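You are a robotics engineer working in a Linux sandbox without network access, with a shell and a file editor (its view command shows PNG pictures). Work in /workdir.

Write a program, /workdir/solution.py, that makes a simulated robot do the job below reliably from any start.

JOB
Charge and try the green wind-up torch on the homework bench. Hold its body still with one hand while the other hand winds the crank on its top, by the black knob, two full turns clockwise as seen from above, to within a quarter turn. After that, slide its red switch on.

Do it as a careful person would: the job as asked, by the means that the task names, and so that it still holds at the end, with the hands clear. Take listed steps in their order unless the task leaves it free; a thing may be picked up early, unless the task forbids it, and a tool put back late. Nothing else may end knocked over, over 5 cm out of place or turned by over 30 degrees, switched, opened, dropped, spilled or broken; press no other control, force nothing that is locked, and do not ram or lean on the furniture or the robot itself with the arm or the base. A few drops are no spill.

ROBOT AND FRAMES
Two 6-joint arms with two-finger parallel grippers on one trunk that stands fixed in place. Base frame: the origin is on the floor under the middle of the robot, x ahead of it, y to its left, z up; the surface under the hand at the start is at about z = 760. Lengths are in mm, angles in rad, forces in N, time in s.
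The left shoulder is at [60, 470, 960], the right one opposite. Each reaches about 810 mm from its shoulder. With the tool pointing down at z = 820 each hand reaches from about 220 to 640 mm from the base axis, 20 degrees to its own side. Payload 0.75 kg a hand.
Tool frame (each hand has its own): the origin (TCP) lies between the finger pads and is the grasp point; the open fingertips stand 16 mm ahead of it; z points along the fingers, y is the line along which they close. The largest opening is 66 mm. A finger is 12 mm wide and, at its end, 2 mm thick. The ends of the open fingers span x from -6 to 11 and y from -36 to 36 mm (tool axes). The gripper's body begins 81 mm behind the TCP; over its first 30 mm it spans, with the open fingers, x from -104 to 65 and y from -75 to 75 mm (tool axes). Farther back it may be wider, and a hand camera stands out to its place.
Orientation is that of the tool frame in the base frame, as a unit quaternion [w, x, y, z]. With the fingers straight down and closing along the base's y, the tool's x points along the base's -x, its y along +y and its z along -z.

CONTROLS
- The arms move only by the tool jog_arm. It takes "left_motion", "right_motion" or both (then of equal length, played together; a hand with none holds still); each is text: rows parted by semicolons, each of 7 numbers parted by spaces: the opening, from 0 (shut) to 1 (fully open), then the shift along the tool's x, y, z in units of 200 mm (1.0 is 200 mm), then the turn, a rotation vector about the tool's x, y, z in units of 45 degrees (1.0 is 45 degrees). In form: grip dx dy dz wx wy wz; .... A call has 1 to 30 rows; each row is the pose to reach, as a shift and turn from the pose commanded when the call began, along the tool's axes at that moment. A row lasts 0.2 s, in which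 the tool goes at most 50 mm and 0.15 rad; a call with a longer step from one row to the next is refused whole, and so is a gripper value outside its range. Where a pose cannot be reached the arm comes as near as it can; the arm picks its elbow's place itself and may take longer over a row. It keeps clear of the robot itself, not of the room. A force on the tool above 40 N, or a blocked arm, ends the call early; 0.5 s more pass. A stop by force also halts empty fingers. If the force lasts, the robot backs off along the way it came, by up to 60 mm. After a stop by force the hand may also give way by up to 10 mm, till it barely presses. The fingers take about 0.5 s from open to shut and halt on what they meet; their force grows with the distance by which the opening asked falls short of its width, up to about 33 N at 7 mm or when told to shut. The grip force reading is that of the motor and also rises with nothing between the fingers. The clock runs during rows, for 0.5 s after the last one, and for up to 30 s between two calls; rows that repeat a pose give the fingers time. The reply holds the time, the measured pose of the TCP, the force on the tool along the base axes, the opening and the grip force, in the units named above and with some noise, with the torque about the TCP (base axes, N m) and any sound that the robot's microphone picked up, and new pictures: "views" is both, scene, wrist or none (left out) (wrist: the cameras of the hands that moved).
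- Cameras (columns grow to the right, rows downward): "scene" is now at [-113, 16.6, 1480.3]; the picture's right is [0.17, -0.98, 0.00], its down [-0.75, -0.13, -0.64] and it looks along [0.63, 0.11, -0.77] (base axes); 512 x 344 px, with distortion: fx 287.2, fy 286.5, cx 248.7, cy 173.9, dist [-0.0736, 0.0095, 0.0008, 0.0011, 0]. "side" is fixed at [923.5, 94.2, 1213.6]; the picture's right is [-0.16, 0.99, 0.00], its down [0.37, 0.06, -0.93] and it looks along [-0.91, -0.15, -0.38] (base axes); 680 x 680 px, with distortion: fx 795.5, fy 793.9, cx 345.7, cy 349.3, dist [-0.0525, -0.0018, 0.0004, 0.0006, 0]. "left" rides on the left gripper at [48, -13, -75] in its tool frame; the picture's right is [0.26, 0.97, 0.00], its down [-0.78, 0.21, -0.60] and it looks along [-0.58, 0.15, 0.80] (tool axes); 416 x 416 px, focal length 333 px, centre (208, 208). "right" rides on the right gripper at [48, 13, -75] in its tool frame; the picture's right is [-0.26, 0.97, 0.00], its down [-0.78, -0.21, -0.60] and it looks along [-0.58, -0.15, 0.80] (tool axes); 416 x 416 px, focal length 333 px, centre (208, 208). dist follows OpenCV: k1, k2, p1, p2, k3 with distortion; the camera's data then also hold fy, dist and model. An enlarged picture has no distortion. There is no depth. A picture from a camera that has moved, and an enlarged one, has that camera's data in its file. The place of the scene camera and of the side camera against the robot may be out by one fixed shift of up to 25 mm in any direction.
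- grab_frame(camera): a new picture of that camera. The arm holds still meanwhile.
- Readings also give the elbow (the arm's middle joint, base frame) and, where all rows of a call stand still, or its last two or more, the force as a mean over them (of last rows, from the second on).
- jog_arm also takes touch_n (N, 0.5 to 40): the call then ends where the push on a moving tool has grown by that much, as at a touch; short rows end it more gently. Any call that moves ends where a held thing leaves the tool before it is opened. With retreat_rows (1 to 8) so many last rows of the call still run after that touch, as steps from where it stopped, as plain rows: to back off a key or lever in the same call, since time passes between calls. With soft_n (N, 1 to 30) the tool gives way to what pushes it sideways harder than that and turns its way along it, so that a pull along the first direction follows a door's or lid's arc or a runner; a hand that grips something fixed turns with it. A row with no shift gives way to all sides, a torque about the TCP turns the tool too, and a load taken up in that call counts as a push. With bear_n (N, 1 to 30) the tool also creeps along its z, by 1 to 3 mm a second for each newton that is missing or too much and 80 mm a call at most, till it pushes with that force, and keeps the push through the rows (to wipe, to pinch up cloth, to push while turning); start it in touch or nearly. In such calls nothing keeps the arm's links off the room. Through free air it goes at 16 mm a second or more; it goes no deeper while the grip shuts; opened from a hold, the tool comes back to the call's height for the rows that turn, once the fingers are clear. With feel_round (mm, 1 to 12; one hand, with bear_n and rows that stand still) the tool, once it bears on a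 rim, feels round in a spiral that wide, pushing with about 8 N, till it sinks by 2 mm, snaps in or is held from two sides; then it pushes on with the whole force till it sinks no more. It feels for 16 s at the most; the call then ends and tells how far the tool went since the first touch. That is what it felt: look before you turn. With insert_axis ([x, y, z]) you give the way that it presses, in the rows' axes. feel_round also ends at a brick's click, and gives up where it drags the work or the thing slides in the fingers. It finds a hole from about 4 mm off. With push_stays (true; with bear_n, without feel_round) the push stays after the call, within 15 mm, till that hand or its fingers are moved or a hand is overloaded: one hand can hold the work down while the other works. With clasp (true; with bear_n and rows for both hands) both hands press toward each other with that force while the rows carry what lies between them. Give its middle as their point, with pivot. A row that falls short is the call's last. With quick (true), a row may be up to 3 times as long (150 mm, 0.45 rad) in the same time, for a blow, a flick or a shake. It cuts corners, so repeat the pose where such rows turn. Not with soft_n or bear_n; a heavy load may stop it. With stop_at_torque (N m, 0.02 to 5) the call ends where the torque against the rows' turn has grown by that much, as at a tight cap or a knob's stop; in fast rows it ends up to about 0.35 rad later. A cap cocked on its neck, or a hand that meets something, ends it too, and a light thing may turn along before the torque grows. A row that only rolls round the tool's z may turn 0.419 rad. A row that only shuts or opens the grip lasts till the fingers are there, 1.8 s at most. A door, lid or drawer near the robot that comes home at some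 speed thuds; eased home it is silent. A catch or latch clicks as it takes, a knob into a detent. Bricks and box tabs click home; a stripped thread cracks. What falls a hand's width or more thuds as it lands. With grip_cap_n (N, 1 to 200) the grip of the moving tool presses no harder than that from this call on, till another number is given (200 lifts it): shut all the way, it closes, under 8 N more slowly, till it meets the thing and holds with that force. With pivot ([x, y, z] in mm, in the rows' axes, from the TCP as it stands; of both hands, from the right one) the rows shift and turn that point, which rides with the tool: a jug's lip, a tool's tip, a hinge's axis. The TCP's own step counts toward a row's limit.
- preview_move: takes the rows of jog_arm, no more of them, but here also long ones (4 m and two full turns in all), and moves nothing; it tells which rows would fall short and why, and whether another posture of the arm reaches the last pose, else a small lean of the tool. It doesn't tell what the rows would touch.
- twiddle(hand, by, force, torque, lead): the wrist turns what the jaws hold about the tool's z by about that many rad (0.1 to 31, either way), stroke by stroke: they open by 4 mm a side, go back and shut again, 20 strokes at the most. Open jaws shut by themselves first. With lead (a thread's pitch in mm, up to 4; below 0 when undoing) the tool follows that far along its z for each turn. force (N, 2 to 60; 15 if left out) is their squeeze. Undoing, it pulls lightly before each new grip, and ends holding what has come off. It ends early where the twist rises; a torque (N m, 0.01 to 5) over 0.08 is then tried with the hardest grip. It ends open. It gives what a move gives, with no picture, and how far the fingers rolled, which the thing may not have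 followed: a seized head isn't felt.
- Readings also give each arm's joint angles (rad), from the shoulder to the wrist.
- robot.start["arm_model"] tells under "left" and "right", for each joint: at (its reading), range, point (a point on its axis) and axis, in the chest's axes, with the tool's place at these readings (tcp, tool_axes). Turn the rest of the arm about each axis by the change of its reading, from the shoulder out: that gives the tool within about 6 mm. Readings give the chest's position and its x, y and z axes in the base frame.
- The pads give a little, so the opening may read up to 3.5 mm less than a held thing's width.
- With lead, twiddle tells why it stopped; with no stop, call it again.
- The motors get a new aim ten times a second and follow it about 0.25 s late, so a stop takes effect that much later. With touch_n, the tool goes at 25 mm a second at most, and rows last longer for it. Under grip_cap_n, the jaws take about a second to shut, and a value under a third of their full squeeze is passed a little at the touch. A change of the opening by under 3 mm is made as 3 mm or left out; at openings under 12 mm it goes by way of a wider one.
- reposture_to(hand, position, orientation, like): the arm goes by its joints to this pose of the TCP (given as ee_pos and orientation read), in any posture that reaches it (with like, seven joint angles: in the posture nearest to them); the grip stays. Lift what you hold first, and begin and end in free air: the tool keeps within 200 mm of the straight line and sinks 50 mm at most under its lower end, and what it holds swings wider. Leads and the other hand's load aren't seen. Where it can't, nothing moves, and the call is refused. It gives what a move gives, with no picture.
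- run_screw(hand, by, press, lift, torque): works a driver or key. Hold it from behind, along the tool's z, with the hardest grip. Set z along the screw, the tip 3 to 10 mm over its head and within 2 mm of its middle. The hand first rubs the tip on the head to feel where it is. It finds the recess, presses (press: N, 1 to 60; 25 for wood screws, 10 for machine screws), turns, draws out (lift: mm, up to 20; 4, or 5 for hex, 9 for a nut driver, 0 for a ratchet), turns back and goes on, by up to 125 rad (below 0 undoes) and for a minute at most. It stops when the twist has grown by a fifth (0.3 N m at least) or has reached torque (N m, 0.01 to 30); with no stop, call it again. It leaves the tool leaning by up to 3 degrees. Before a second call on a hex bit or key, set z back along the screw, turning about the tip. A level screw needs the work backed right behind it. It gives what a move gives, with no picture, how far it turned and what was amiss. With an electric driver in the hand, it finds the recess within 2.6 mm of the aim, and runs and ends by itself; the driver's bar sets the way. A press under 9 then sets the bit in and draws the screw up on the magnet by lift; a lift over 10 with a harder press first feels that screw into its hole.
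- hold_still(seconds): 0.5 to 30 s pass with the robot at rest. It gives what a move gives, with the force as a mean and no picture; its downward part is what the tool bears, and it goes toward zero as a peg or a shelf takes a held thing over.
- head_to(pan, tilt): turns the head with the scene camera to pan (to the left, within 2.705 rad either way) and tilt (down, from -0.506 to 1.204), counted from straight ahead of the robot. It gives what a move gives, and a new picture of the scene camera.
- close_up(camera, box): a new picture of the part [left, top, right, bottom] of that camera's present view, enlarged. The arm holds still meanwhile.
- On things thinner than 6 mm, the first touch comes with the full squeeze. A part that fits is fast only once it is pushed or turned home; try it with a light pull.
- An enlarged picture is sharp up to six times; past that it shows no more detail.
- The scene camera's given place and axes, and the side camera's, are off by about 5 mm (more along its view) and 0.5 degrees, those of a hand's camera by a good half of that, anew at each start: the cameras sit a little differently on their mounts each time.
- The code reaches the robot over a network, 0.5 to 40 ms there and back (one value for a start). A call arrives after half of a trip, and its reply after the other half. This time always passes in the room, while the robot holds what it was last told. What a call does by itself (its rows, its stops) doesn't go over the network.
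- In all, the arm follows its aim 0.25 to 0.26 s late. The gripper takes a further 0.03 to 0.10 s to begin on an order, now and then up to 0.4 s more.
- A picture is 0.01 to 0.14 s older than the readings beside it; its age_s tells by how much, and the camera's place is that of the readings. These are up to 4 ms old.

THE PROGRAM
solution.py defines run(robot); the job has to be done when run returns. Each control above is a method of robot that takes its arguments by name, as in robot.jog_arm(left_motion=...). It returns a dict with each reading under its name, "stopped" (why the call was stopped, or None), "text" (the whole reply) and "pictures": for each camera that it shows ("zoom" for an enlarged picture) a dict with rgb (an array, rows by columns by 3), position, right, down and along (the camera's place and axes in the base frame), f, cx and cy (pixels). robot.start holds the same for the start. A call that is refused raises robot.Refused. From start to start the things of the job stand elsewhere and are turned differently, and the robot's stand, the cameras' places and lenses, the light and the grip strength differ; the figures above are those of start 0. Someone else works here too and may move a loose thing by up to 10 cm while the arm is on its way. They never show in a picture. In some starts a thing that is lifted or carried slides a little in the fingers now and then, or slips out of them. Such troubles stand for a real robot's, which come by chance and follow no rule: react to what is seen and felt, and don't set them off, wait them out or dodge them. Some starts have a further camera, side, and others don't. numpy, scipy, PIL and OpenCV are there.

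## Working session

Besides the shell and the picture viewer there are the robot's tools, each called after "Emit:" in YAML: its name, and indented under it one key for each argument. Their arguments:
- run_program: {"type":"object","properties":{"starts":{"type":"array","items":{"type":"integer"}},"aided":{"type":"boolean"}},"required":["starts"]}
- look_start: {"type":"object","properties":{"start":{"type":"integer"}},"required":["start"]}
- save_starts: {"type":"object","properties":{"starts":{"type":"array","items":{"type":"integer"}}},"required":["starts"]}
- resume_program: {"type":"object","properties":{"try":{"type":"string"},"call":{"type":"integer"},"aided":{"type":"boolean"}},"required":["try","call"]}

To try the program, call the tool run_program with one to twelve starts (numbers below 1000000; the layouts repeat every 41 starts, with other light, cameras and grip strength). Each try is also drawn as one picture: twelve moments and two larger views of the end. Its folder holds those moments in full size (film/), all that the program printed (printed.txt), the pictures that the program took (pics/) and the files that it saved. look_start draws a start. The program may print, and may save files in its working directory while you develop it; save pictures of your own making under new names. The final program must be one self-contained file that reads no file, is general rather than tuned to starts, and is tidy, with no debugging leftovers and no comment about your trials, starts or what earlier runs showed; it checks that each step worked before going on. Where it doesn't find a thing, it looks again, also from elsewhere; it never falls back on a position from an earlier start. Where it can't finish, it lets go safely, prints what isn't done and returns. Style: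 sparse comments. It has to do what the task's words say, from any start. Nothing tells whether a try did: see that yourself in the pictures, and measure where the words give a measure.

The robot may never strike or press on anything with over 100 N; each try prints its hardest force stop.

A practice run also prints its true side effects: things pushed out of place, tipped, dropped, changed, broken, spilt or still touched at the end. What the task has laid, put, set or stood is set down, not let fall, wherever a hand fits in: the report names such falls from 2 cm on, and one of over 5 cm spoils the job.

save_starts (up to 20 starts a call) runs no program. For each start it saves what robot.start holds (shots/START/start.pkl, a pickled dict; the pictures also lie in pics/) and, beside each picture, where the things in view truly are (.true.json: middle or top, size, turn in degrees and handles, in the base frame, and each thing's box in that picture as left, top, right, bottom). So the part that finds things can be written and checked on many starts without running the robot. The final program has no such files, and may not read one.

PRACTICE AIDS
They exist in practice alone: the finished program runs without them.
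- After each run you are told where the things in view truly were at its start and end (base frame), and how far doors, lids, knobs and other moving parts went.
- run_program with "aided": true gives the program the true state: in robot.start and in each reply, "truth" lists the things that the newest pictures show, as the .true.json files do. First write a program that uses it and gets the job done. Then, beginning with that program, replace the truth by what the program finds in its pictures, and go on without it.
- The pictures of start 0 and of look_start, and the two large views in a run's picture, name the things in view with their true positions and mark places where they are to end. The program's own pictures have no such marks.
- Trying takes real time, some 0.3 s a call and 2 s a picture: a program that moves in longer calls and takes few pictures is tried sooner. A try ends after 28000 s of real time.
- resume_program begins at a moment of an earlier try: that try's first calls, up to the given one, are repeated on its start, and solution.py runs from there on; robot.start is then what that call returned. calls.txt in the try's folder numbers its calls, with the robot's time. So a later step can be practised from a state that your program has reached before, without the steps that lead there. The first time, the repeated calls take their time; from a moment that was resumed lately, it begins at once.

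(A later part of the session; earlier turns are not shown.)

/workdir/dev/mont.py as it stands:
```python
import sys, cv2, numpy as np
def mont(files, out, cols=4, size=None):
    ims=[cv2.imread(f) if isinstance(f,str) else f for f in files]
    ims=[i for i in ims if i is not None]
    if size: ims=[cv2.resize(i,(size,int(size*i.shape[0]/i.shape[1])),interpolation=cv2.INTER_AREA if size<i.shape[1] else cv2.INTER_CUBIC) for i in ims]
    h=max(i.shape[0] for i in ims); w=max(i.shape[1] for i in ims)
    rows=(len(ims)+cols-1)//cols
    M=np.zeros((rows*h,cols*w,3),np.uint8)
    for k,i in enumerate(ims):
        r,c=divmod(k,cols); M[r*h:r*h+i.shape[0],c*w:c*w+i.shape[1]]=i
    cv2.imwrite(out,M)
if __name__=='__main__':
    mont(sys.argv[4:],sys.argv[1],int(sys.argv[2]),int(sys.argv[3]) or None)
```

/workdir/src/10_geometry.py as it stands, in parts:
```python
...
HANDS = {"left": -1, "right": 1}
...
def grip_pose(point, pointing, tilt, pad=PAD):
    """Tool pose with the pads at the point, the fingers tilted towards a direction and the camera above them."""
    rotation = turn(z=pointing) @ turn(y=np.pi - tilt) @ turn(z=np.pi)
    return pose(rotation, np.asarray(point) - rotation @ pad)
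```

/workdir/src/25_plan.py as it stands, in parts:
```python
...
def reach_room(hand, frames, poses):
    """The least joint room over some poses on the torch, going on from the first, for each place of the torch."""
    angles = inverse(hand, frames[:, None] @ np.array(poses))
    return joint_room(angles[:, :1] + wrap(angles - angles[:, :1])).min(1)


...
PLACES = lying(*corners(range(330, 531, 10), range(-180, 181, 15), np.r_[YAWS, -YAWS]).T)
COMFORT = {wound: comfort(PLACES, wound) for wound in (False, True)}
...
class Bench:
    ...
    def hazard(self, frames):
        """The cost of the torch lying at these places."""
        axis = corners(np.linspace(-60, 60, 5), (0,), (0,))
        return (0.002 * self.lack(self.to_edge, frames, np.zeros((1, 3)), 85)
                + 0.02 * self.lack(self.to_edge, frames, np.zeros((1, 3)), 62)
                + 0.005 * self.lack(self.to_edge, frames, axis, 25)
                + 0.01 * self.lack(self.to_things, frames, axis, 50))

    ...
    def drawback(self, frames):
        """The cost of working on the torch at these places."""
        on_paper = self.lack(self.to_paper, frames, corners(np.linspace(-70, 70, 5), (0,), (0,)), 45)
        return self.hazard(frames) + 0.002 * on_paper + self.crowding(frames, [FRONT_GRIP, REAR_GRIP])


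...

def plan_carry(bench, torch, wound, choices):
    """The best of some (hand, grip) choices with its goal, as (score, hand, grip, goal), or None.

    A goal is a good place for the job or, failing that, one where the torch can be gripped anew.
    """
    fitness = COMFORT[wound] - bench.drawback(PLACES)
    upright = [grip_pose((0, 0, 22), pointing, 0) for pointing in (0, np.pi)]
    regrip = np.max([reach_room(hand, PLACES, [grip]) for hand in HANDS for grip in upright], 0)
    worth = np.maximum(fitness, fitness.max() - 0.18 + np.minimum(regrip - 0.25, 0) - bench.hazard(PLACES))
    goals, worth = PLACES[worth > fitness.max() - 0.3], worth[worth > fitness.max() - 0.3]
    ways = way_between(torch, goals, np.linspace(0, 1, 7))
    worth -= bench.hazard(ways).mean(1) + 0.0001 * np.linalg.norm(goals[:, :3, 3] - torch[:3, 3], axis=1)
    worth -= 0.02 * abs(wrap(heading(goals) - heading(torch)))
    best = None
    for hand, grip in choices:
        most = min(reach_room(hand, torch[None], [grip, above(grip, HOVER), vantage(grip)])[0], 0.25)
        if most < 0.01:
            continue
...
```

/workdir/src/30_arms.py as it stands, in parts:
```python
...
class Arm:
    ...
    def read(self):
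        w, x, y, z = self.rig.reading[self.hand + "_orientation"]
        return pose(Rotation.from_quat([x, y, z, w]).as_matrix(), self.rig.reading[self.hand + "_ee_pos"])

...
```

```bash
cd /workdir && cat src/20_vision.py
```

```text
# ---------------------------------------------------------------- pictures

def is_green(c):
    return (c[..., 1] > 1.05 * c[..., 0] + 2) & (c[..., 1] > 1.3 * c[..., 2]) & (c[..., 1] > 25)


def is_red(c):
    return (c[..., 0] > 1.9 * c[..., 1] + 10) & (c[..., 0] > 1.9 * c[..., 2]) & (c[..., 0] > 60)


def is_wood(c):
    r, g, b = np.moveaxis(c, -1, 0)
    return (r > 1.08 * g) & (r < 1.65 * g) & (g > 1.16 * b) & (g < 2.6 * b) & (r > 65)


def is_black(c):
    return (c.max(-1) < 75) & ~is_green(c)


def is_grey(c):
    return (c.max(-1) - c.min(-1) < 10 + 0.2 * c.max(-1)) & ~is_green(c)


def is_dull(c):
    return is_black(c) | is_grey(c) & (c.max(-1) < 140)


# For each colour: its test, the channel weights that set it off, and the least step at an edge.
GREEN, RED = (is_green, (-1.0, 1.3, -0.3), 16), (is_red, (1.0, -1.0, 0.0), 30)
BLACK, METAL = (is_dull, (-0.6, -0.6, 0.9), 18), (is_grey, (-0.3, -0.7, 1.0), 16)
FINGER = (is_black, (-0.5, -0.5, 0.0), 25)
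# For each part: its colour, and the parts that may lie in front of it.
LOOKS = {"body": (GREEN, ("head", "switch", "knob", "lever", "hub")), "switch": (RED, ("knob", "lever", "hub")),
         "head": (BLACK, ("body", "switch", "knob")), "knob": (BLACK, ()), "lever": (METAL, ("knob", "hub"))}


class View:
    """An undistorted picture, its camera, and the pixels that the robot's hands hide."""

    def __init__(self, picture):
        rgb = np.ascontiguousarray(picture["rgb"])
        self.focal = np.array([picture["f"], picture.get("fy") or picture["f"]])
        self.centre = np.array([picture["cx"], picture["cy"]])
        if picture.get("dist") is not None:
            matrix = np.array([[self.focal[0], 0, self.centre[0]], [0, self.focal[1], self.centre[1]], [0, 0, 1]])
            rgb = cv2.undistort(rgb, matrix, np.array(picture["dist"], float))
        self.rgb = rgb.astype(np.float32)
        axes = np.array([picture["right"], picture["down"], picture["along"]]).T
        self.camera = pose(Rotation.from_matrix(axes).as_matrix(), picture["position"])
        self.hidden = np.zeros(rgb.shape[:2], bool)

    def depth(self, points):
        return (points - self.camera[:3, 3]) @ self.camera[:3, 2]

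    def project(self, points):
        local = (points - self.camera[:3, 3]) @ self.camera[:3, :3]
        return local[..., :2] / np.maximum(local[..., 2:], 5.0) * self.focal + self.centre

    def ground(self, pixel, height):
        ray = self.camera[:3, :3] @ np.append((pixel - self.centre) / self.focal, 1)
        return self.camera[:3, 3] + ray * (height - self.camera[2, 3]) / min(ray[2], -1e-3)

    def sample(self, pixels, image=None, outside=0):
        image = self.rgb if image is None else image.astype(np.float32)
        maps = np.clip(pixels, -9, 9999).astype(np.float32)
        return cv2.remap(image, maps[..., 0], maps[..., 1], cv2.INTER_LINEAR, borderValue=(outside,) * 3)

    def region(self, points, grow=0):
        mask = np.zeros(self.hidden.shape, np.uint8)
        if (self.depth(points) > 5).any():
            hull = cv2.convexHull(np.round(self.project(points)).astype(np.int32))
            cv2.fillConvexPoly(mask, hull, 1)
            if grow >= 1:
                cv2.polylines(mask, [hull], True, 1, 2 * int(min(grow, 60)))
        return mask > 0

    def hide(self, points, margin):
        self.hidden |= self.region(points, margin * self.focal[0] / max(self.depth(points).mean(), 40))

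    def facing(self, shape):
        """A glossy part's points without the sides seen at a grazing angle, which mirror the bench."""
        points, normals = shape
        sight = self.camera[:3, 3] - points
        return points[(normals[:, 2] > 0) | ((sight * normals).sum(1) > 0.25 * np.linalg.norm(sight, axis=1))]

    def outline(self, points, spacing):
        """Points along a convex part's silhouette, with their pixels and outward normals."""
        points = points[self.depth(points) > 15]
        if len(points) < 4:
            return np.zeros((0, 3)), np.zeros((0, 2)), np.zeros((0, 2))
        order = cv2.convexHull(self.project(points).astype(np.float32), returnPoints=False)[:, 0]
        ring = points[np.append(order, order[0])]
        pixels, depth = self.project(ring), self.depth(ring)
        sides = np.diff(pixels, axis=0)
        lengths = np.linalg.norm(sides, axis=1) + 1e-9
        ends = np.cumsum(lengths)
        marks = np.arange(spacing / 2, ends[-1], spacing)
        i = np.searchsorted(ends, marks)
        share = 1 - (ends[i] - marks) / lengths[i]
        share = share / depth[i + 1] / (share / depth[i + 1] + (1 - share) / depth[i])
        spots = ring[i] + share[:, None] * (ring[i + 1] - ring[i])
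        return spots, self.project(spots), sides[i][:, ::-1] * [1, -1] / lengths[i, None]

    def edges(self, points, colour, reach, spacing, covered, grain=1.0):
        """Where a part's silhouette really runs: model points, found pixels, normals, and how many were sought."""
        spots, pixels, normals = self.outline(points, spacing)
        if len(spots):
            free = self.sample(pixels[:, None] + np.array([-3, 0, 3])[:, None] * normals[:, None], covered, 1).max(1) == 0
            spots, pixels, normals = spots[free], pixels[free], normals[free]
        if not len(spots):
            return spots, pixels, normals, 0
        test, weights, least = colour
        steps = np.arange(-reach - 4, reach + 4.1, 0.5)
        places = pixels[:, None] + grain * steps[:, None] * normals[:, None]
        colours, blocked = self.sample(places), self.sample(places, self.hidden, 1) > 0
        level, inside = colours @ np.array(weights), test(colours)
        drop = level[:, :-6] - level[:, 6:]
        least = least * np.clip(np.maximum(colours[:, :-16], colours[:, 16:]).sum(-1) / 350, 0.4, 1)
        beyond = ~inside[:, 14:-2] & ~inside[:, 16:] | (level[:, 2:-14] - level[:, 14:-2] > 1.6 * least)
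        fits = inside[:, :-16] & inside[:, 2:-14] & beyond & (drop[:, 5:-5] > least)
        fits &= ~blocked[:, :-16] & ~blocked[:, 16:]
        score = fits * drop[:, 5:-5] * (1 - 0.3 * abs(steps[8:-8]) / reach)
        window = score.argmax(1)[:, None] + np.arange(11)
        peak = np.take_along_axis(drop, window, 1)
        peak = np.maximum(peak - 0.6 * peak.max(1, keepdims=True), 0) + 1e-9
        offset = grain * (peak * steps[window + 3]).sum(1) / peak.sum(1)
        found = score.max(1) > 0
        return spots[found], (pixels + offset[:, None] * normals)[found], normals[found], len(spots)


def solve(misfit, start, mean, spread, scale):
    """Robust least squares with a Gaussian prior; gives the values, their covariance and the last misfits."""
    values = np.array(start, float)
    for _ in range(4):
        errors = misfit(values)
        slope = np.stack([(misfit(values + 0.01 * step) - errors) / 0.01 for step in np.eye(len(values))], 1)
        weights = 1 / (1 + (errors / scale) ** 2) / max(scale, 1.0) ** 2
        normal = slope.T @ (slope * weights[:, None]) + np.diag(1 / spread**2)
        values -= np.linalg.solve(normal, slope.T @ (errors * weights) + (values - mean) / spread**2)
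    return values, np.linalg.inv(normal), misfit(values)


def mount_offset(view, tool, gap):
    """How far a hand's camera sits off its nominal place (tool axes), from the outline of the open fingers."""
    fingers = [finger(side, gap) for side in (-1, 1)]
    covered = np.zeros(view.hidden.shape, bool)
    covered[int(0.8 * len(covered)):] = True
    best, best_count = None, 0
    for start in ((0, 0, 0), (2, 0, 3), (-2, 0, -3), (0, 3, 0), (0, -3, 0)):
        offset = np.array(start, float)
        for reach in (16, 9, 5, 3):
            found = [view.edges(apply(tool, f - offset), FINGER, reach, 5, covered) for f in fingers]
            spots, pixels, normals = (np.concatenate([f[k] for f in found]) for k in range(3))
            spots = spots + tool[:3, :3] @ offset

            def misfit(values):
                return ((view.project(spots - tool[:3, :3] @ values) - pixels) * normals).sum(1)

            offset, _, errors = solve(misfit, offset, 0, np.full(3, 3.0), max(reach / 4, 0.7))
        count = (abs(errors) < 1).sum()
        if count > max(best_count, 0.45 * sum(f[3] for f in found)) and abs(offset).max() < 12:
            best, best_count = offset, count
    return best


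class Sighting:
    """The torch as one picture shows it: its frame, the crank's angle and the switch's travel."""

    def __init__(self, frame, crank, slide):
        self.frame, self.crank, self.slide = frame, crank, slide
        self.matched, self.sought = dict.fromkeys(LOOKS, 0), dict.fromkeys(LOOKS, 0)
        self.doubt = np.full(8, np.inf)
        self.green_inside, self.green_around = 0.0, 1.0

    def shows(self, part, least, share):
        return self.matched[part] >= max(least, share * self.sought[part])

    def shows_crank(self):
        return self.matched["knob"] + self.matched["lever"] >= 10 and self.doubt[6] < 5

    def sound(self):
        colour_fits = self.green_inside > 0.55 and self.green_around < 0.15
        share = 0.3 if sum(self.matched.values()) > 0.5 * sum(self.sought.values()) else 0.45
        return self.shows("body", 18, share) and colour_fits and self.doubt[:2].max() < 2


def fit_outline(view, guess, slack, reaches):
    """Fit the torch's silhouettes to a picture.

    slack: how far the guess may be off in height (mm), tilt and crank angle (degrees) and switch travel (mm).
    """
    middle = np.array([0.0, 0.0, 35.0])
    anchor = apply(guess.frame, middle)[0]
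    spread = np.array([25, 25, slack[0], slack[1], slack[1], 12, min(slack[2], 20), slack[3]], float)
    pixels_per_mm = view.focal[0] / max(view.depth(apply(guess.frame, (8.5, 0, 22.5))[0]), 60)
    grain = max(1.0, pixels_per_mm / 1.5)

    def state(v):
        rotation = guess.frame[:3, :3] @ turn(*rad(v[3:6]))
        frame = pose(rotation, anchor + guess.frame[:3, :3] @ v[:3] - rotation @ middle)
        return frame, guess.crank + rad(v[6]), guess.slide + v[7]

    def place(name, frame, crank, slide):
        return frame @ part_frame(name, crank, slide)

    values = np.zeros(8)
    for reach in reaches:
        now = state(values)
        parts, found = torch_parts(*now), {}
        regions = {name: view.region(shape[0], 2) for name, shape in parts.items()}
        for name, (colour, covers) in LOOKS.items():
            covered = np.any([view.hidden] + [regions[other] for other in covers], 0)
            sampling = (6, covered, grain) if name == "body" else (4, covered)
            spots, *edges = view.edges(view.facing(parts[name]), colour, reach, *sampling)
            found[name] = apply(np.linalg.inv(place(name, *now)), spots), *edges

        def misfit(v):
            trial = state(v)
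            return np.concatenate([((view.project(apply(place(name, *trial), spots)) - pixels) * normals).sum(1)
                                   for name, (spots, pixels, normals, _) in found.items()])

        values, covariance, errors = solve(misfit, values, 0, spread, max(reach / 4, 0.8))
    result = Sighting(*state(values))
    result.doubt = np.sqrt(np.diag(covariance))
    close = abs(errors) < max(1.8, 0.7 * pixels_per_mm)
    for name, hits in zip(found, np.split(close, np.cumsum([len(f[0]) for f in found.values()]))):
        result.matched[name], result.sought[name] = int(hits.sum()), found[name][3]
    bare = ~np.any([view.hidden] + [regions[other] for other in LOOKS["body"][1]], 0)
    inside = bare & view.region(view.facing(parts["body"]))
    around = bare & view.region(parts["body"][0], 9) & ~view.region(parts["body"][0], 3)
    result.green_inside, result.green_around = (is_green(view.rgb[m]).sum() / max(m.sum(), 1) for m in (inside, around))
    return result


def rough_frames(view, near, reach, yaws, slide):
    """The likeliest flat poses of the torch near a place, by matching its silhouette in a plan view."""
    cell, height, half = 2.5, BENCH + 35, 56
    more = int(reach / cell)
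    seen = ~view.hidden * 1.0
    green, black, red = (test(view.rgb) * seen for test in (is_green, is_black, is_red))
    evidence = {"body": green - 0.8 * (seen - green) + 0.5 * black, "switch": 4 * red - green, "head": 0.6 * black - green}
    axis = np.arange(-half - more, half + more + 1) * cell
    grid = np.stack(np.broadcast_arrays(near[0] + axis[None], near[1] + axis[:, None], height), -1)
    plans = {name: view.sample(view.project(grid), image) for name, image in evidence.items()}
    eye, results = view.camera[:3, 3], []
    for yaw in yaws:
        parts, shapes = torch_parts(lying(near[0], near[1], yaw), 0, slide), {}
        for name in evidence:
            rays = parts[name][0] - eye
            plan = (eye + rays * (height - eye[2]) / np.minimum(rays[:, 2:], -10))[:, :2] - near[:2]
            hull = cv2.convexHull(np.round(plan / cell + half).astype(np.int32))
            shapes[name] = cv2.fillConvexPoly(np.zeros((2 * half + 1,) * 2, np.float32), hull, 1)
        shapes["head"] *= 1 - shapes["body"]
        shapes["body"] *= 1 - shapes["switch"]
        score = sum(cv2.matchTemplate(plans[name], shapes[name], cv2.TM_CCORR) for name in evidence)
        _, value, _, (i, j) = cv2.minMaxLoc(score)
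        results.append((value, lying(near[0] + (i - more) * cell, near[1] + (j - more) * cell, yaw)))
    return [frame for _, frame in sorted(results, key=lambda r: -r[0])]


def rough_crank(view, frame, angles):
    """The angle at which the picture best shows a bare lever and a black knob."""
    lever = corners(np.linspace(11, 27, 6), (-2.5, 0, 2.5), (59,))
    knob = corners(THROW + np.array([-4, 0, 4]), (-4, 0, 4), (76, 82, 88))
    coloured = is_green(view.rgb) | is_wood(view.rgb)
    bare = np.where(view.hidden, 0.5, ~coloured)
    black = np.where(view.hidden, 0.5, 0.5 * is_dull(view.rgb) + 0.5 * ~coloured)
    frames = np.array([frame @ pose(turn(z=a), PIVOT) for a in angles])
    score = sum(view.sample(view.project(apply(frames, dots)), image, 0.5).mean(1)
                for dots, image in ((lever, bare), (knob, black)))
    offsets = wrap(angles - angles[score.argmax()])
    return angles[score.argmax()] + offsets[(score >= score.max() - 0.03) & (abs(offsets) < 0.4)].mean()


def rough_slide(view, frame):
    """The travel at which the picture best shows the red switch."""
    travels = np.arange(-3, SWITCH_TRAVEL + 3.1, 0.5)
    top = SWITCH + corners((-3, -1, 1, 3), (-4, 0, 4), (SWITCH_HALF[2],))
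    score = view.sample(view.project(apply(frame, top + travels[:, None, None] * [1, 0, 0])), is_red(view.rgb)).mean(1)
    return travels[score >= score.max() - 0.05].mean()


def search(view, guess, reach, yaws, slack):
    """Find the torch around a guess; None if no pose there matches the picture."""
    first = rough_frames(view, guess.frame[:3, 3], reach, heading(guess.frame) + yaws, guess.slide)
    starts = [first[0]] + [f for f in first if abs(wrap(heading(f) - heading(first[0]))) > 2][:1]
    starts = [rough_frames(view, f[:3, 3], 20, heading(f) + rad(np.arange(-8, 9, 4)), guess.slide)[0] for f in starts]
    cranks = guess.crank + rad(np.arange(-slack[2], slack[2] + 1, 4))
    best = None
    for frame in starts + [guess.frame]:
        seen = Sighting(frame, guess.crank, guess.slide)
        for reaches in ((14, 8, 5), (8, 5, 3, 3)):
            crank = rough_crank(view, seen.frame, cranks) if slack[2] > 20 else guess.crank
            slide = rough_slide(view, seen.frame) if slack[3] > 3 else guess.slide
            seen = fit_outline(view, Sighting(seen.frame, crank, slide), slack, reaches)
        if seen.sound() and (best is None or sum(seen.matched.values()) > sum(best.matched.values())):
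            best = seen
    return best


def green_places(view):
    """Bench positions of the green patches that are large enough to be the torch, largest first."""
    green = cv2.morphologyEx(is_green(view.rgb).astype(np.uint8), cv2.MORPH_CLOSE, np.ones((3, 3), np.uint8))
    _, _, stats, centres = cv2.connectedComponentsWithStats(green)
    places = []
    for area, centre in zip(stats[1:, cv2.CC_STAT_AREA], centres[1:]):
        place = view.ground(centre, BENCH + 30)
        size = area * (view.depth(place) / view.focal[0]) ** 2
        if 1200 < size < 25000 and np.hypot(*place[:2]) < 1100:
            places.append((size, place))
    return [place for _, place in sorted(places, key=lambda p: -p[0])]
```

```bash
cd /workdir && cat dev/hooks.py dev/mk.sh dev/sum.py dev/tp3.py dev/why.py; ls runs | tail -30; nproc
```

```text
# ======== development hooks
import pickle, time
np.set_printoptions(precision=1, suppress=True, linewidth=220)
LOG = []; MOVES = []
import builtins
_OUT = []
def print(*a):
    t = ' '.join(str(x) for x in a); _OUT.append(t)
    if t.startswith(('!!', 'Not done')): builtins.print(len(_OUT), t[:150])
def _draw(view, s, k=2):
    im = np.clip(view.rgb, 0, 255).astype(np.uint8)[..., ::-1].copy()
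    im[view.hidden] = im[view.hidden] // 2 + np.array([50, 0, 50], np.uint8)
    im = cv2.resize(im, None, fx=k, fy=k, interpolation=cv2.INTER_CUBIC)
    if s is not None:
        for n, P in torch_parts(s.frame, s.crank, s.slide).items():
            uv = view.project(view.facing(P))
            H = cv2.convexHull(np.round((uv * k + (k - 1) / 2) * 16).astype(np.int32))
            cv2.polylines(im, [H], True, (255, 255, 0), 1, cv2.LINE_AA, 4)
    return im
def _truth(reply):
    t = {x['name']: x for x in reply.get('truth') or []}
    out = ''
    if 'wind-up torch' in t:
        x = t['wind-up torch']; out += ' T %s yaw %s tilt %s' % (x['centre'], x['yaw'], x['tilt'])
    if 'torch crank' in t: out += ' crank %s' % t['torch crank']['now']
    if 'wind-up torch switch' in t: out += ' sw %s' % t['wind-up torch switch']['now']
    return out
_send = Rig.send
def send(rig, paths):
    r = _send(rig, paths); R = rig.reading
    extra = [l for l in R['text'].split('\n') if any(w in l for w in ('reach', 'sound', 'heard', 'stop', 'clear')) and 'stops so far' not in l]
    for self, aims in paths.items():
        print('  %s t=%.1f rows=%d tool=%s lag=%s F=%s gap=%.1f/%.1f %s %s%s' % (self.hand[0], R['t'], len(aims), self.tool()[:3, 3],
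          (1000 * (self.joints() - inverse(self.hand, self.aim))).round().astype(int), R[self.hand + '_contact_force'], self.gap(), R[self.hand + '_grasp_force'], R['stopped'] or '', extra or '', _truth(R)))
    MOVES.append({'hands': [a.hand for a in paths], 'aims': {h: a.aim for h, a in rig.arms.items()}, 'tools': {h: a.tool() for h, a in rig.arms.items()}, 'reply': {k: v for k, v in R.items() if k != 'pictures'}})
    return r
Rig.send = send
_search = search
def search(view, *a):
    t0 = time.process_time(); s = _search(view, *a); n = len(LOG)
    LOG.append((dict(view.__dict__), (dict(a[0].__dict__),) + a[1:])); cv2.imwrite('fit%02d.jpg' % n, _draw(view, s, 1.5))
    if s is None: print('FIT', n, None)
    else: print('FIT', n, s.frame[:3, 3], 'yaw %.1f' % np.degrees(heading(s.frame)), 'tilt', np.degrees(s.frame[:2, 2]), 'crank %.1f slide %.1f' % (np.degrees(wrap(s.crank)), s.slide), list(s.matched.values()), list(s.sought.values()), s.doubt, 'g %.2f %.2f' % (s.green_inside, s.green_around), '%.1fs' % (time.process_time() - t0))
    return s
_run = run
def run(robot):
    try: _run(robot)
    finally:
        open('log.txt', 'w').write('\n'.join(_OUT) + '\n')
        for d, a in LOG: d['rgb'] = d['rgb'].astype(np.uint8)
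        pickle.dump(LOG, open('log.pkl', 'wb')); pickle.dump(MOVES, open('moves.pkl', 'wb'))
_labour = Job.labour
def labour(self, arm, poses, forces):
    r = _labour(self, arm, poses, forces)
    print('    LABOUR f=%.1f' % np.linalg.norm(forces[-1]), 'err', self.on_torch(arm)[:3, 3] - poses[-1][:3, 3], 'torch', self.torch[:2, 3], '%.1f' % np.degrees(heading(self.torch)), 'crank %.0f' % (-90 - np.degrees(self.crank)) if not self.wound else 'travel %.1f' % (self.on_torch(arm)[0, 3] - thumb(0)[0, 3]), _truth(self.rig.reading))
    if SIDE and self.wound and 'side' in self.rig.robot.start['pictures']:
        v = View(self.rig.robot.start['pictures']['side']); c = v.project(apply(self.torch, SWITCH)[0])
        self.rig.robot.close_up(camera='side', box=[int(x) for x in np.r_[c - 60, c + 60]])
    return r
Job.labour = labour
SIDE = False
_limber = Arm.limber
def limber(self):
    _limber(self); print('    LAGS', self.hand, (self.lag * 1000).round().astype(int).tolist())
Arm.limber = limber
_sinking = Job.sinking
def sinking(self, arm, grip):
    r = _sinking(self, arm, grip); print('    SUNK', r); return r
Job.sinking = sinking
_cal = Arm.calibrate
def calibrate(self, s):
    _cal(self, s); print('    BIAS', self.hand, np.degrees(self.bias), len(s))
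Arm.calibrate = calibrate
for _name in ('survey', 'inspect', 'grasp', 'release', 'carry', 'wind', 'switch_on', 'let_go', 'sight', 'rehearse', 'push_switch'):
    def _wrap(name, f):
        def g(self, *a, **k):
            if name != 'sight': print('>>', name, *[x.hand for x in a if isinstance(x, Arm)], *['%s/%.0f/%.0f' % (x[:3, 3], np.degrees(heading(x)), np.degrees(np.arcsin(x[2, 0]))) for x in a if isinstance(x, np.ndarray)])
            try: r = f(self, *a, **k)
            except Setback as e:
                print('!! SETBACK', name, e); raise
            if name == 'sight': print('    corr', a[0].hand, a[0].offset, np.degrees(rotvec(a[0].twist))) if r else print('!! NOSIGHT')
            return r
        return g
    setattr(Job, _name, _wrap(_name, getattr(Job, _name)))
cd /workdir; cat src/*.py dev/hooks.py > solution.py && python3 -B -c "import solution"
import sys,re,glob,numpy as np
for d in sys.argv[1:]:
    L=open(d+'/log.txt').read().split('\n')
    steps=[]; phase=''; T={}; F=0; fs=[]; sunk=[]; stops=0; sw=[]; errs=[]
    for l in L:
        if l.startswith('>>'):
            w=l.split()
            if w[1] in('survey','carry','wind','change_hands','switch_on','push_switch','let_go'): steps.append(w[1][:3]+(w[2][0] if len(w)>2 else ''))
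            if w[1] in('wind','change_hands','switch_on','let_go'): phase=w[1]
        if l.startswith('!!'): steps.append(l[3:40])
        m=re.search(r'T \[([-\d.]+), ([-\d.]+), ([-\d.]+)\] yaw ([-\d.]+) tilt (\d+)',l)
        if m: T.setdefault(phase,[]).append([float(x) for x in m.groups()])
        m=re.search(r'F=\[([-\d.]+), ([-\d.]+), ([-\d.]+)\]',l)
        if m: F=max(F,np.linalg.norm([float(x) for x in m.groups()]))
        if 'SUNK' in l: sunk.append(float(l.split()[1]))
        if 'stopped in row' in l: stops+=1
        m=re.search(r'LABOUR f=([\d.]+)',l)
        if m: (fs if phase=='wind' else sw).append(float(m.group(1)))
    o=''
    for p in('wind','change_hands','switch_on'):
        if p in T:
            t=np.array(T[p]); o+=' %s d%.0f y%.0f z%.0f t%.0f'%(p[:3],np.linalg.norm(t[:,:2]-t[0,:2],axis=1).max(),abs((t[:,3]-t[0,3]+180)%360-180).max(),t[:,2].max()-782,t[:,4].max())
    print(d.split('/')[-1],' '.join(steps),'|',o,'| Fmax %.0f stops %d sunk %.1f strokes %d f %.0f sw %.0f'%(F,stops,max(sunk+[0]),len(fs),max(fs+[0]),max(sw+[0])))
import sys; sys.path.insert(0,'/workdir/dev')
from tv import *
ALL=rad(np.arange(0,360,10))
for i in (map(int,sys.argv[1:]) if sys.argv[1:] else range(41)):
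    s=pickle.load(open(f'shots/{i}/start.pkl','rb')); t0=time.time()
    T={t['name']:t for t in json.load(open(f'shots/{i}/pics/000_scene.true.json'))['things']}
    v=View(s['pictures']['scene']); pl=green_places(v); f=rough_frames(v,pl[0],40,ALL,0)[0]
    f=rough_frames(v,f[:3,3],15,heading(f)+rad(np.arange(-8,9,2)),0)[0]
    b=Bench(v,Sighting(f,rad(-90),0)); d=np.array(T['wind-up torch']['centre'][:2])-f[:2,3]; b.origin+=d; f[:2,3]+=d
    out='%2d %s %4d'%(i,f[:2,3].round(),np.degrees(heading(f)))
    for wound in (False,True):
        best=(COMFORT[wound]-b.drawback(PLACES)).max(); G=carrying_grips(rad(-102 if wound else -90))
        for attempt in range(4):
            c=comfort(f[None],wound)[0]; fit=c-b.drawback(f[None])[0]
            if fit>best-(.2 if wound else .07)-.02*attempt and c>LEAST_COMFORT: break
            plan=plan_carry(b,f,wound,[(h,g) for h in HANDS for g in G])
            if plan is None: out+=' NONE'; break
            g=plan[2]; q=inverse(plan[1],f@g); f=plan[3]
            out+=' %s x%.0f t%.0f q3 %.2f ->%s %d'%(plan[1][0],apply(g,PAD)[0,0],np.degrees(np.arcsin(g[2,0])),q[2],f[:2,3],np.degrees(heading(f)))
        out+=' | %.2f/%.2f'%(fit,best)
        if not wound:
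            h=OTHER[front_hand(f)]; c=rad(-90); L=[]; Q=[]
            while c>rad(-450):
                P=plan_stroke(h,f,c,rad(60)); l=wrap(c-crank_under(P[-1])); L.append(round(np.degrees(l))); c-=l; Q+=list(inverse(h,f@np.array(P)))
            out+=' n%d q3 %.2f'%(len(L),np.array(Q)[:,2].min())
    print(out,'thumb q3 %.2f'%inverse(front_hand(f),f@thumb(18))[2])
import sys, pickle, numpy as np, cv2
sys.path.insert(0,'/workdir')
import solution as S
run=sys.argv[1]
L=pickle.load(open('runs/%s/log.pkl'%run,'rb'))
orig=S.Sighting.sound
def sound(self):
    r=orig(self)
    print('   ',r,self.frame[:3,3],np.degrees(S.heading(self.frame)).round(1),'crank %.0f'%np.degrees(S.wrap(self.crank)),list(self.matched.values()),list(self.sought.values()),self.doubt,'%.2f %.2f'%(self.green_inside,self.green_around))
    sound.last=self
    return r
S.Sighting.sound=sound
for i in map(int,sys.argv[2:]):
    d,a=L[i]
    v=S.View.__new__(S.View); v.__dict__.update(d); v.rgb=v.rgb.astype(np.float32)
    g=S.Sighting(None,0,0); g.__dict__.update(a[0])
    print(i)
    s=S._search(v,g,*a[1:])
    cv2.imwrite('/tmp/why%d.jpg'%i,S._draw(v,s or sound.last,1.5))
026_start0
027_start2
028_start0
029_start0
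030_start0
031_start0
032_start0
033_start0
034_start0
035_start0
036_start2
036_start23
036_start31
036_start5
037_start10
037_start16
037_start22
037_start24
037_start27
037_start28
037_start29
037_start33
037_start39
037_start4
037_start7
037_start9
038_start1
038_start16
038_start31
038_start5
2
```

```bash
cd /workdir && cp -r src /tmp/src_v20 && cat dev/tv.py | head -20 && python3 -B dev/tp3.py 10 5 23
```

```text
import sys,pickle,json,time; sys.path.insert(0,'/workdir/dev')
exec("".join(open("/workdir/src/"+f).read() for f in sorted(__import__("os").listdir("/workdir/src")) if f[0] in "123"))
from mont import mont
np.set_printoptions(precision=2, suppress=True, linewidth=200)
def toolpose(s,h):
    q=s[h+'_orientation']; return pose(Rotation.from_quat([*q[1:],q[0]]).as_matrix(),s[h+'_ee_pos'])
def draw(view,s,k=2):
    im=np.clip(view.rgb,0,255).astype(np.uint8)[...,::-1].copy(); im[view.hidden]=im[view.hidden]//2+np.array([50,0,50],np.uint8)
    im=cv2.resize(im,None,fx=k,fy=k,interpolation=cv2.INTER_CUBIC)
    if s is not None:
      for n,P in torch_parts(s.frame,s.crank,s.slide).items():
        uv=view.project(view.facing(P)); H=cv2.convexHull(np.round((uv*k+(k-1)/2)*16).astype(np.int32)); cv2.polylines(im,[H],True,(255,255,0),1,cv2.LINE_AA,4)
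    return im
ALL=rad(np.arange(0,360,10.)); CR=rad(np.arange(0,360,4.))
if __name__=='__main__':
    Dm=np.load('dev/camoff.npy'); E=[]
    for i in range(41):
        s=pickle.load(open(f'shots/{i}/start.pkl','rb')); t0=time.time()
        T={t['name']:t for t in json.load(open(f'shots/{i}/pics/000_scene.true.json'))['things']}['wind-up torch']
        offs=[mount_offset(View(s['pictures'][h]),toolpose(s,h),66) for h in HANDS]; t1=time.time()
10 [431. 159.]   29 l x0 t30 q3 1.62 ->[480. 150.] 45 l x0 t30 q3 1.24 ->[480. 150.] 45 l x0 t30 q3 1.24 ->[480. 150.] 45 l x0 t30 q3 1.24 ->[480. 150.] 45 | -0.85/0.23 n15 q3 0.78 l x-15 t0 q3 1.22 ->[450. 120.] -100 | 0.24/0.24 thumb q3 1.58
 5 [ 379. -461.]  -40 r x-15 t0 q3 2.25 ->[ 470. -135.] -70 | -0.18/-0.12 n8 q3 1.02 r x-15 t0 q3 1.16 ->[ 480. -150.] 110 | 0.15/0.17 thumb q3 1.33
23 [508. -29.] -102 r x43 t40 q3 1.46 ->[500. -45.] -80 | 0.08/0.11 n10 q3 0.97 | 0.08/0.20 thumb q3 0.90
```

View /workdir/shots/10/pics/000_scene.png

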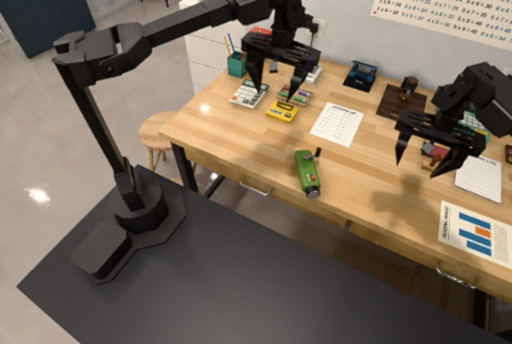

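```bash
cd /workdir && time python3 -B dev/tp3.py
```

```text
 0 [385. -29.] -164 r x-15 t0 q3 0.94 ->[410. -60.] -90 | 0.24/0.24 n8 q3 1.16 | 0.24/0.24 thumb q3 1.20
 1 [436.  60.]   78 | 0.21/0.24 n7 q3 1.04 | 0.24/0.24 thumb q3 1.16
 2 [525. -38.] -114 r x43 t40 q3 1.54 ->[430. -45.] -90 | 0.24/0.24 n8 q3 1.06 | 0.24/0.24 thumb q3 1.18
 3 [393. -39.]  150 r x-15 t0 q3 1.07 ->[380. -30.] 90 | 0.24/0.24 n9 q3 1.02 | 0.24/0.24 thumb q3 1.66
 4 [426.  59.] -136 l x0 t20 q3 1.04 ->[420. -15.] -90 | 0.24/0.24 n8 q3 1.00 | 0.24/0.24 thumb q3 1.37
 5 [ 379. -461.]  -40 r x-15 t0 q3 2.25 ->[ 470. -135.] -70 | -0.18/-0.12 n8 q3 1.02 r x-15 t0 q3 1.16 ->[ 480. -150.] 110 | 0.15/0.17 thumb q3 1.33
 6 [454. -70.]  -46 r x-15 t0 q3 0.95 ->[420. -60.] -90 | 0.24/0.24 n8 q3 1.18 | 0.24/0.24 thumb q3 1.15
 7 [405.  78.]  150 l x-15 t0 q3 1.13 ->[420.  90.] 80 | 0.20/0.24 n7 q3 1.08 | 0.20/0.24 thumb q3 1.04
 8 [537. -41.] -120 r x50 t30 q3 1.43 ->[430. -45.] -90 | 0.24/0.24 n8 q3 1.06 | 0.24/0.24 thumb q3 1.18
 9 [536.  18.]  -90 l x-15 t45 q3 1.01 ->[470. -15.] -90 | 0.23/0.23 n9 q3 0.98 | 0.23/0.24 thumb q3 1.13
10 [431. 159.]   29 l x0 t30 q3 1.62 ->[480. 150.] 45 l x0 t30 q3 1.24 ->[480. 150.] 45 l x0 t30 q3 1.24 ->[480. 150.] 45 l x0 t30 q3 1.24 ->[480. 150.] 45 | -0.85/0.23 n15 q3 0.78 l x-15 t0 q3 1.22 ->[450. 120.] -100 | 0.24/0.24 thumb q3 1.58
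11 [ 427. -112.]   -2 r x-15 t0 q3 1.36 ->[ 410. -105.] -80 | 0.19/0.24 n7 q3 1.17 | 0.19/0.24 thumb q3 1.02
12 [350.  23.]   90 | 0.23/0.24 n10 q3 1.34 | 0.24/0.24 thumb q3 1.56
13 [372. 129.]  164 l x-15 t0 q3 1.51 ->[370.  90.] 90 | 0.24/0.24 n8 q3 1.48 | 0.24/0.24 thumb q3 1.17
14 [383. -64.]  146 r x0 t10 q3 1.25 ->[370. -45.] 90 | 0.24/0.24 n9 q3 0.99 | 0.24/0.24 thumb q3 1.74
15 [490.  69.] -107 l x-15 t40 q3 1.12 ->[450.   0.] -100 | 0.23/0.24 n9 q3 0.98 | 0.24/0.24 thumb q3 1.18
16 [513. -25.]  -36 l x-15 t-30 q3 1.00 ->[460. -30.] -80 | 0.23/0.23 n8 q3 0.96 | 0.24/0.24 thumb q3 1.21
17 [455. -44.]   27 r x-15 t-20 q3 1.37 ->[410.   0.] 90 | 0.24/0.24 n8 q3 1.00 | 0.24/0.24 thumb q3 1.43
18 [466. 100.]  152 l x-15 t0 q3 0.90 ->[410.  60.] 90 | 0.24/0.24 n8 q3 1.16 | 0.24/0.24 thumb q3 1.16
19 [362. -27.]  115 r x0 t20 q3 1.38 ->[380. -30.] 90 | 0.24/0.24 n9 q3 1.02 | 0.24/0.24 thumb q3 1.66
20 [425. -83.]  -73 l x0 t40 q3 1.19 ->[450. -45.] -80 | 0.24/0.24 n7 q3 0.97 | 0.24/0.24 thumb q3 1.18
21 [454.   9.]  -48 l x-15 t-20 q3 1.25 ->[410.   0.] -90 | 0.24/0.24 n8 q3 0.98 | 0.24/0.24 thumb q3 1.47
22 [453. 130.] -126 l x-15 t40 q3 1.21 ->[440.  15.] -100 | 0.18/0.20 n9 q3 0.96 | 0.18/0.24 thumb q3 1.29
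23 [508. -29.] -102 r x43 t40 q3 1.46 ->[500. -45.] -80 | 0.08/0.11 n10 q3 0.97 | 0.08/0.20 thumb q3 0.90
24 [337. 132.]   54 l x0 t10 q3 1.66 ->[390. 120.] 80 | 0.17/0.19 n7 q3 1.28 | 0.17/0.24 thumb q3 0.99
25 [454.  41.]  -42 l x0 t-20 q3 1.30 ->[400.  15.] -90 | 0.24/0.24 n9 q3 0.97 | 0.24/0.24 thumb q3 1.56
26 [390.  18.] -111 l x0 t40 q3 1.39 ->[430. -30.] -90 | 0.24/0.24 n8 q3 1.00 | 0.24/0.24 thumb q3 1.26
27 [499. 227.]  -57 l x-15 t45 q3 2.04 ->[420. -15.] -90 | 0.24/0.24 n8 q3 1.00 | 0.24/0.24 thumb q3 1.37
28 [431.  80.]  -92 | 0.17/0.24 n13 q3 0.96 | 0.24/0.24 thumb q3 1.63
29 [488. 254.]  -32 l x-15 t0 q3 1.56 ->[400. 105.] 80 | 0.19/0.23 n7 q3 1.18 | 0.19/0.24 thumb q3 1.04
30 [388.  -7.] -134 l x0 t40 q3 0.91 ->[390.   0.] -90 | 0.24/0.24 n9 q3 1.03 | 0.24/0.24 thumb q3 1.54
31 [525. -27.]  -14 l x-15 t-40 q3 0.95 ->[460. -45.] -80 | 0.23/0.23 n7 q3 0.96 | 0.23/0.24 thumb q3 1.13
32 [443. -64.]  -62 r x43 t40 q3 1.21 ->[450. -45.] -80 | 0.24/0.24 n7 q3 0.97 | 0.24/0.24 thumb q3 1.18
33 [437. -50.] -149 r x43 t45 q3 1.96 ->[420.  75.] -165 l x-15 t0 q3 1.10 ->[430.  60.] -90 | 0.20/0.24 n10 q3 0.96 | 0.24/0.24 thumb q3 1.60
34 [387.  89.]  -22 l x-15 t0 q3 1.43 ->[370.  45.] -90 | 0.24/0.24 n9 q3 1.03 | 0.24/0.24 thumb q3 1.77
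35 [ 429. -107.]  176 r x-15 t0 q3 1.20 ->[410. -45.] 80 | 0.21/0.24 n9 q3 0.98 | 0.24/0.24 thumb q3 1.68
36 [437. 112.]   -4 l x-15 t0 q3 1.32 ->[410.  75.] -90 | 0.20/0.24 n10 q3 0.99 | 0.24/0.24 thumb q3 1.72
37 [392.  22.]   57 r x-15 t-20 q3 1.33 ->[390.  15.] 90 | 0.24/0.24 n9 q3 1.10 | 0.24/0.24 thumb q3 1.45
38 [406. -10.]  -92 l x-15 t45 q3 1.55 ->[490.   0.] -90 | 0.18/0.23 n10 q3 1.01 | 0.21/0.24 thumb q3 1.08
39 [523. -66.]  180 r x43 t40 q3 1.44 ->[ 450. -105.] 165 r x-15 t0 q3 1.10 ->[410. -75.] -90 | 0.21/0.24 n8 q3 1.21 | 0.21/0.24 thumb q3 1.12
40 [416. -43.]   96 | 0.20/0.24 n9 q3 0.96 | 0.24/0.24 thumb q3 1.51
real	1m5.961s
user	1m1.905s
sys	0m4.050s
```

```bash
cd /workdir && python3 - <<'EOF'
p='src/25_plan.py'; s=open(p).read()
old=s[s.index('def plan_carry('):s.index('    goals, worth = PLACES[')]
new='''def upright_room(frames):
    grips = [grip_pose((0, 0, 22), pointing, 0) for pointing in (0, np.pi)]
    return np.minimum(np.max([reach_room(hand, frames, [grip]) for hand in HANDS for grip in grips], 0), 0.25)


def plan_carry(bench, torch, wound, choices):
    """The best of some (hand, grip) choices with its goal, as (score, hand, grip, goal), or None.

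    A goal is a good place for the job or, failing that, one where the torch is easier to grip anew.
    """
    fitness, regrip = COMFORT[wound] - bench.drawback(PLACES), upright_room(PLACES)
    stopover = fitness.max() - 0.43 + regrip - bench.hazard(PLACES)
    worth = np.where(regrip > upright_room(torch[None]) + 0.08, np.maximum(fitness, stopover), fitness)
'''
s=s.replace(old,new); open(p,'w').write(s)
EOF
python3 -B dev/tp3.py 10 33 39 5 31 16 2 8 9
```

```text
10 [431. 159.]   29 l x-15 t-20 q3 1.60 ->[450.  30.] -90 | 0.20/0.23 n9 q3 0.97 | 0.23/0.24 thumb q3 1.41
33 [437. -50.] -149 r x43 t45 q3 1.96 ->[420.  75.] -165 l x-15 t0 q3 1.10 ->[430.  60.] -90 | 0.20/0.24 n10 q3 0.96 | 0.24/0.24 thumb q3 1.60
39 [523. -66.]  180 r x43 t40 q3 1.44 ->[ 450. -105.] 165 r x-15 t0 q3 1.10 ->[410. -75.] -90 | 0.21/0.24 n8 q3 1.21 | 0.21/0.24 thumb q3 1.12
 5 [ 379. -461.]  -40 r x-15 t0 q3 2.25 ->[ 470. -135.] -70 | -0.18/-0.12 n8 q3 1.02 r x-15 t0 q3 1.16 ->[ 480. -150.] 110 | 0.15/0.17 thumb q3 1.33
31 [525. -27.]  -14 l x-15 t-40 q3 0.95 ->[460. -45.] -80 | 0.23/0.23 n7 q3 0.96 | 0.23/0.24 thumb q3 1.13
16 [513. -25.]  -36 l x-15 t-30 q3 1.00 ->[460. -30.] -80 | 0.23/0.23 n8 q3 0.96 | 0.24/0.24 thumb q3 1.21
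 2 [525. -38.] -114 r x43 t40 q3 1.54 ->[430. -45.] -90 | 0.24/0.24 n8 q3 1.06 | 0.24/0.24 thumb q3 1.18
 8 [537. -41.] -120 r x50 t30 q3 1.43 ->[430. -45.] -90 | 0.24/0.24 n8 q3 1.06 | 0.24/0.24 thumb q3 1.18
 9 [536.  18.]  -90 l x-15 t45 q3 1.01 ->[470. -15.] -90 | 0.23/0.23 n9 q3 0.98 | 0.23/0.24 thumb q3 1.13
```

```bash
cd /workdir && sh dev/mk.sh && sed -i "s/('wind','change_hands','switch_on','let_go'): phase=w\[1\]/('wind','switch_on','survey'): phase=w[1]/; s/for p in('wind','change_hands','switch_on')/for p in('wind','switch_on')/; s/'change_hands','switch_on','push_switch','let_go')/'switch_on','push_switch')/" dev/sum.py && cat dev/sum.py | sed -n 6,12p
```

```text
        if l.startswith('>>'):
            w=l.split()
            if w[1] in('survey','carry','wind','switch_on','push_switch'): steps.append(w[1][:3]+(w[2][0] if len(w)>2 else ''))
            if w[1] in('wind','switch_on','survey'): phase=w[1]
        if l.startswith('!!'): steps.append(l[3:40])
        m=re.search(r'T \[([-\d.]+), ([-\d.]+), ([-\d.]+)\] yaw ([-\d.]+) tilt (\d+)',l)
        if m: T.setdefault(phase,[]).append([float(x) for x in m.groups()])
```

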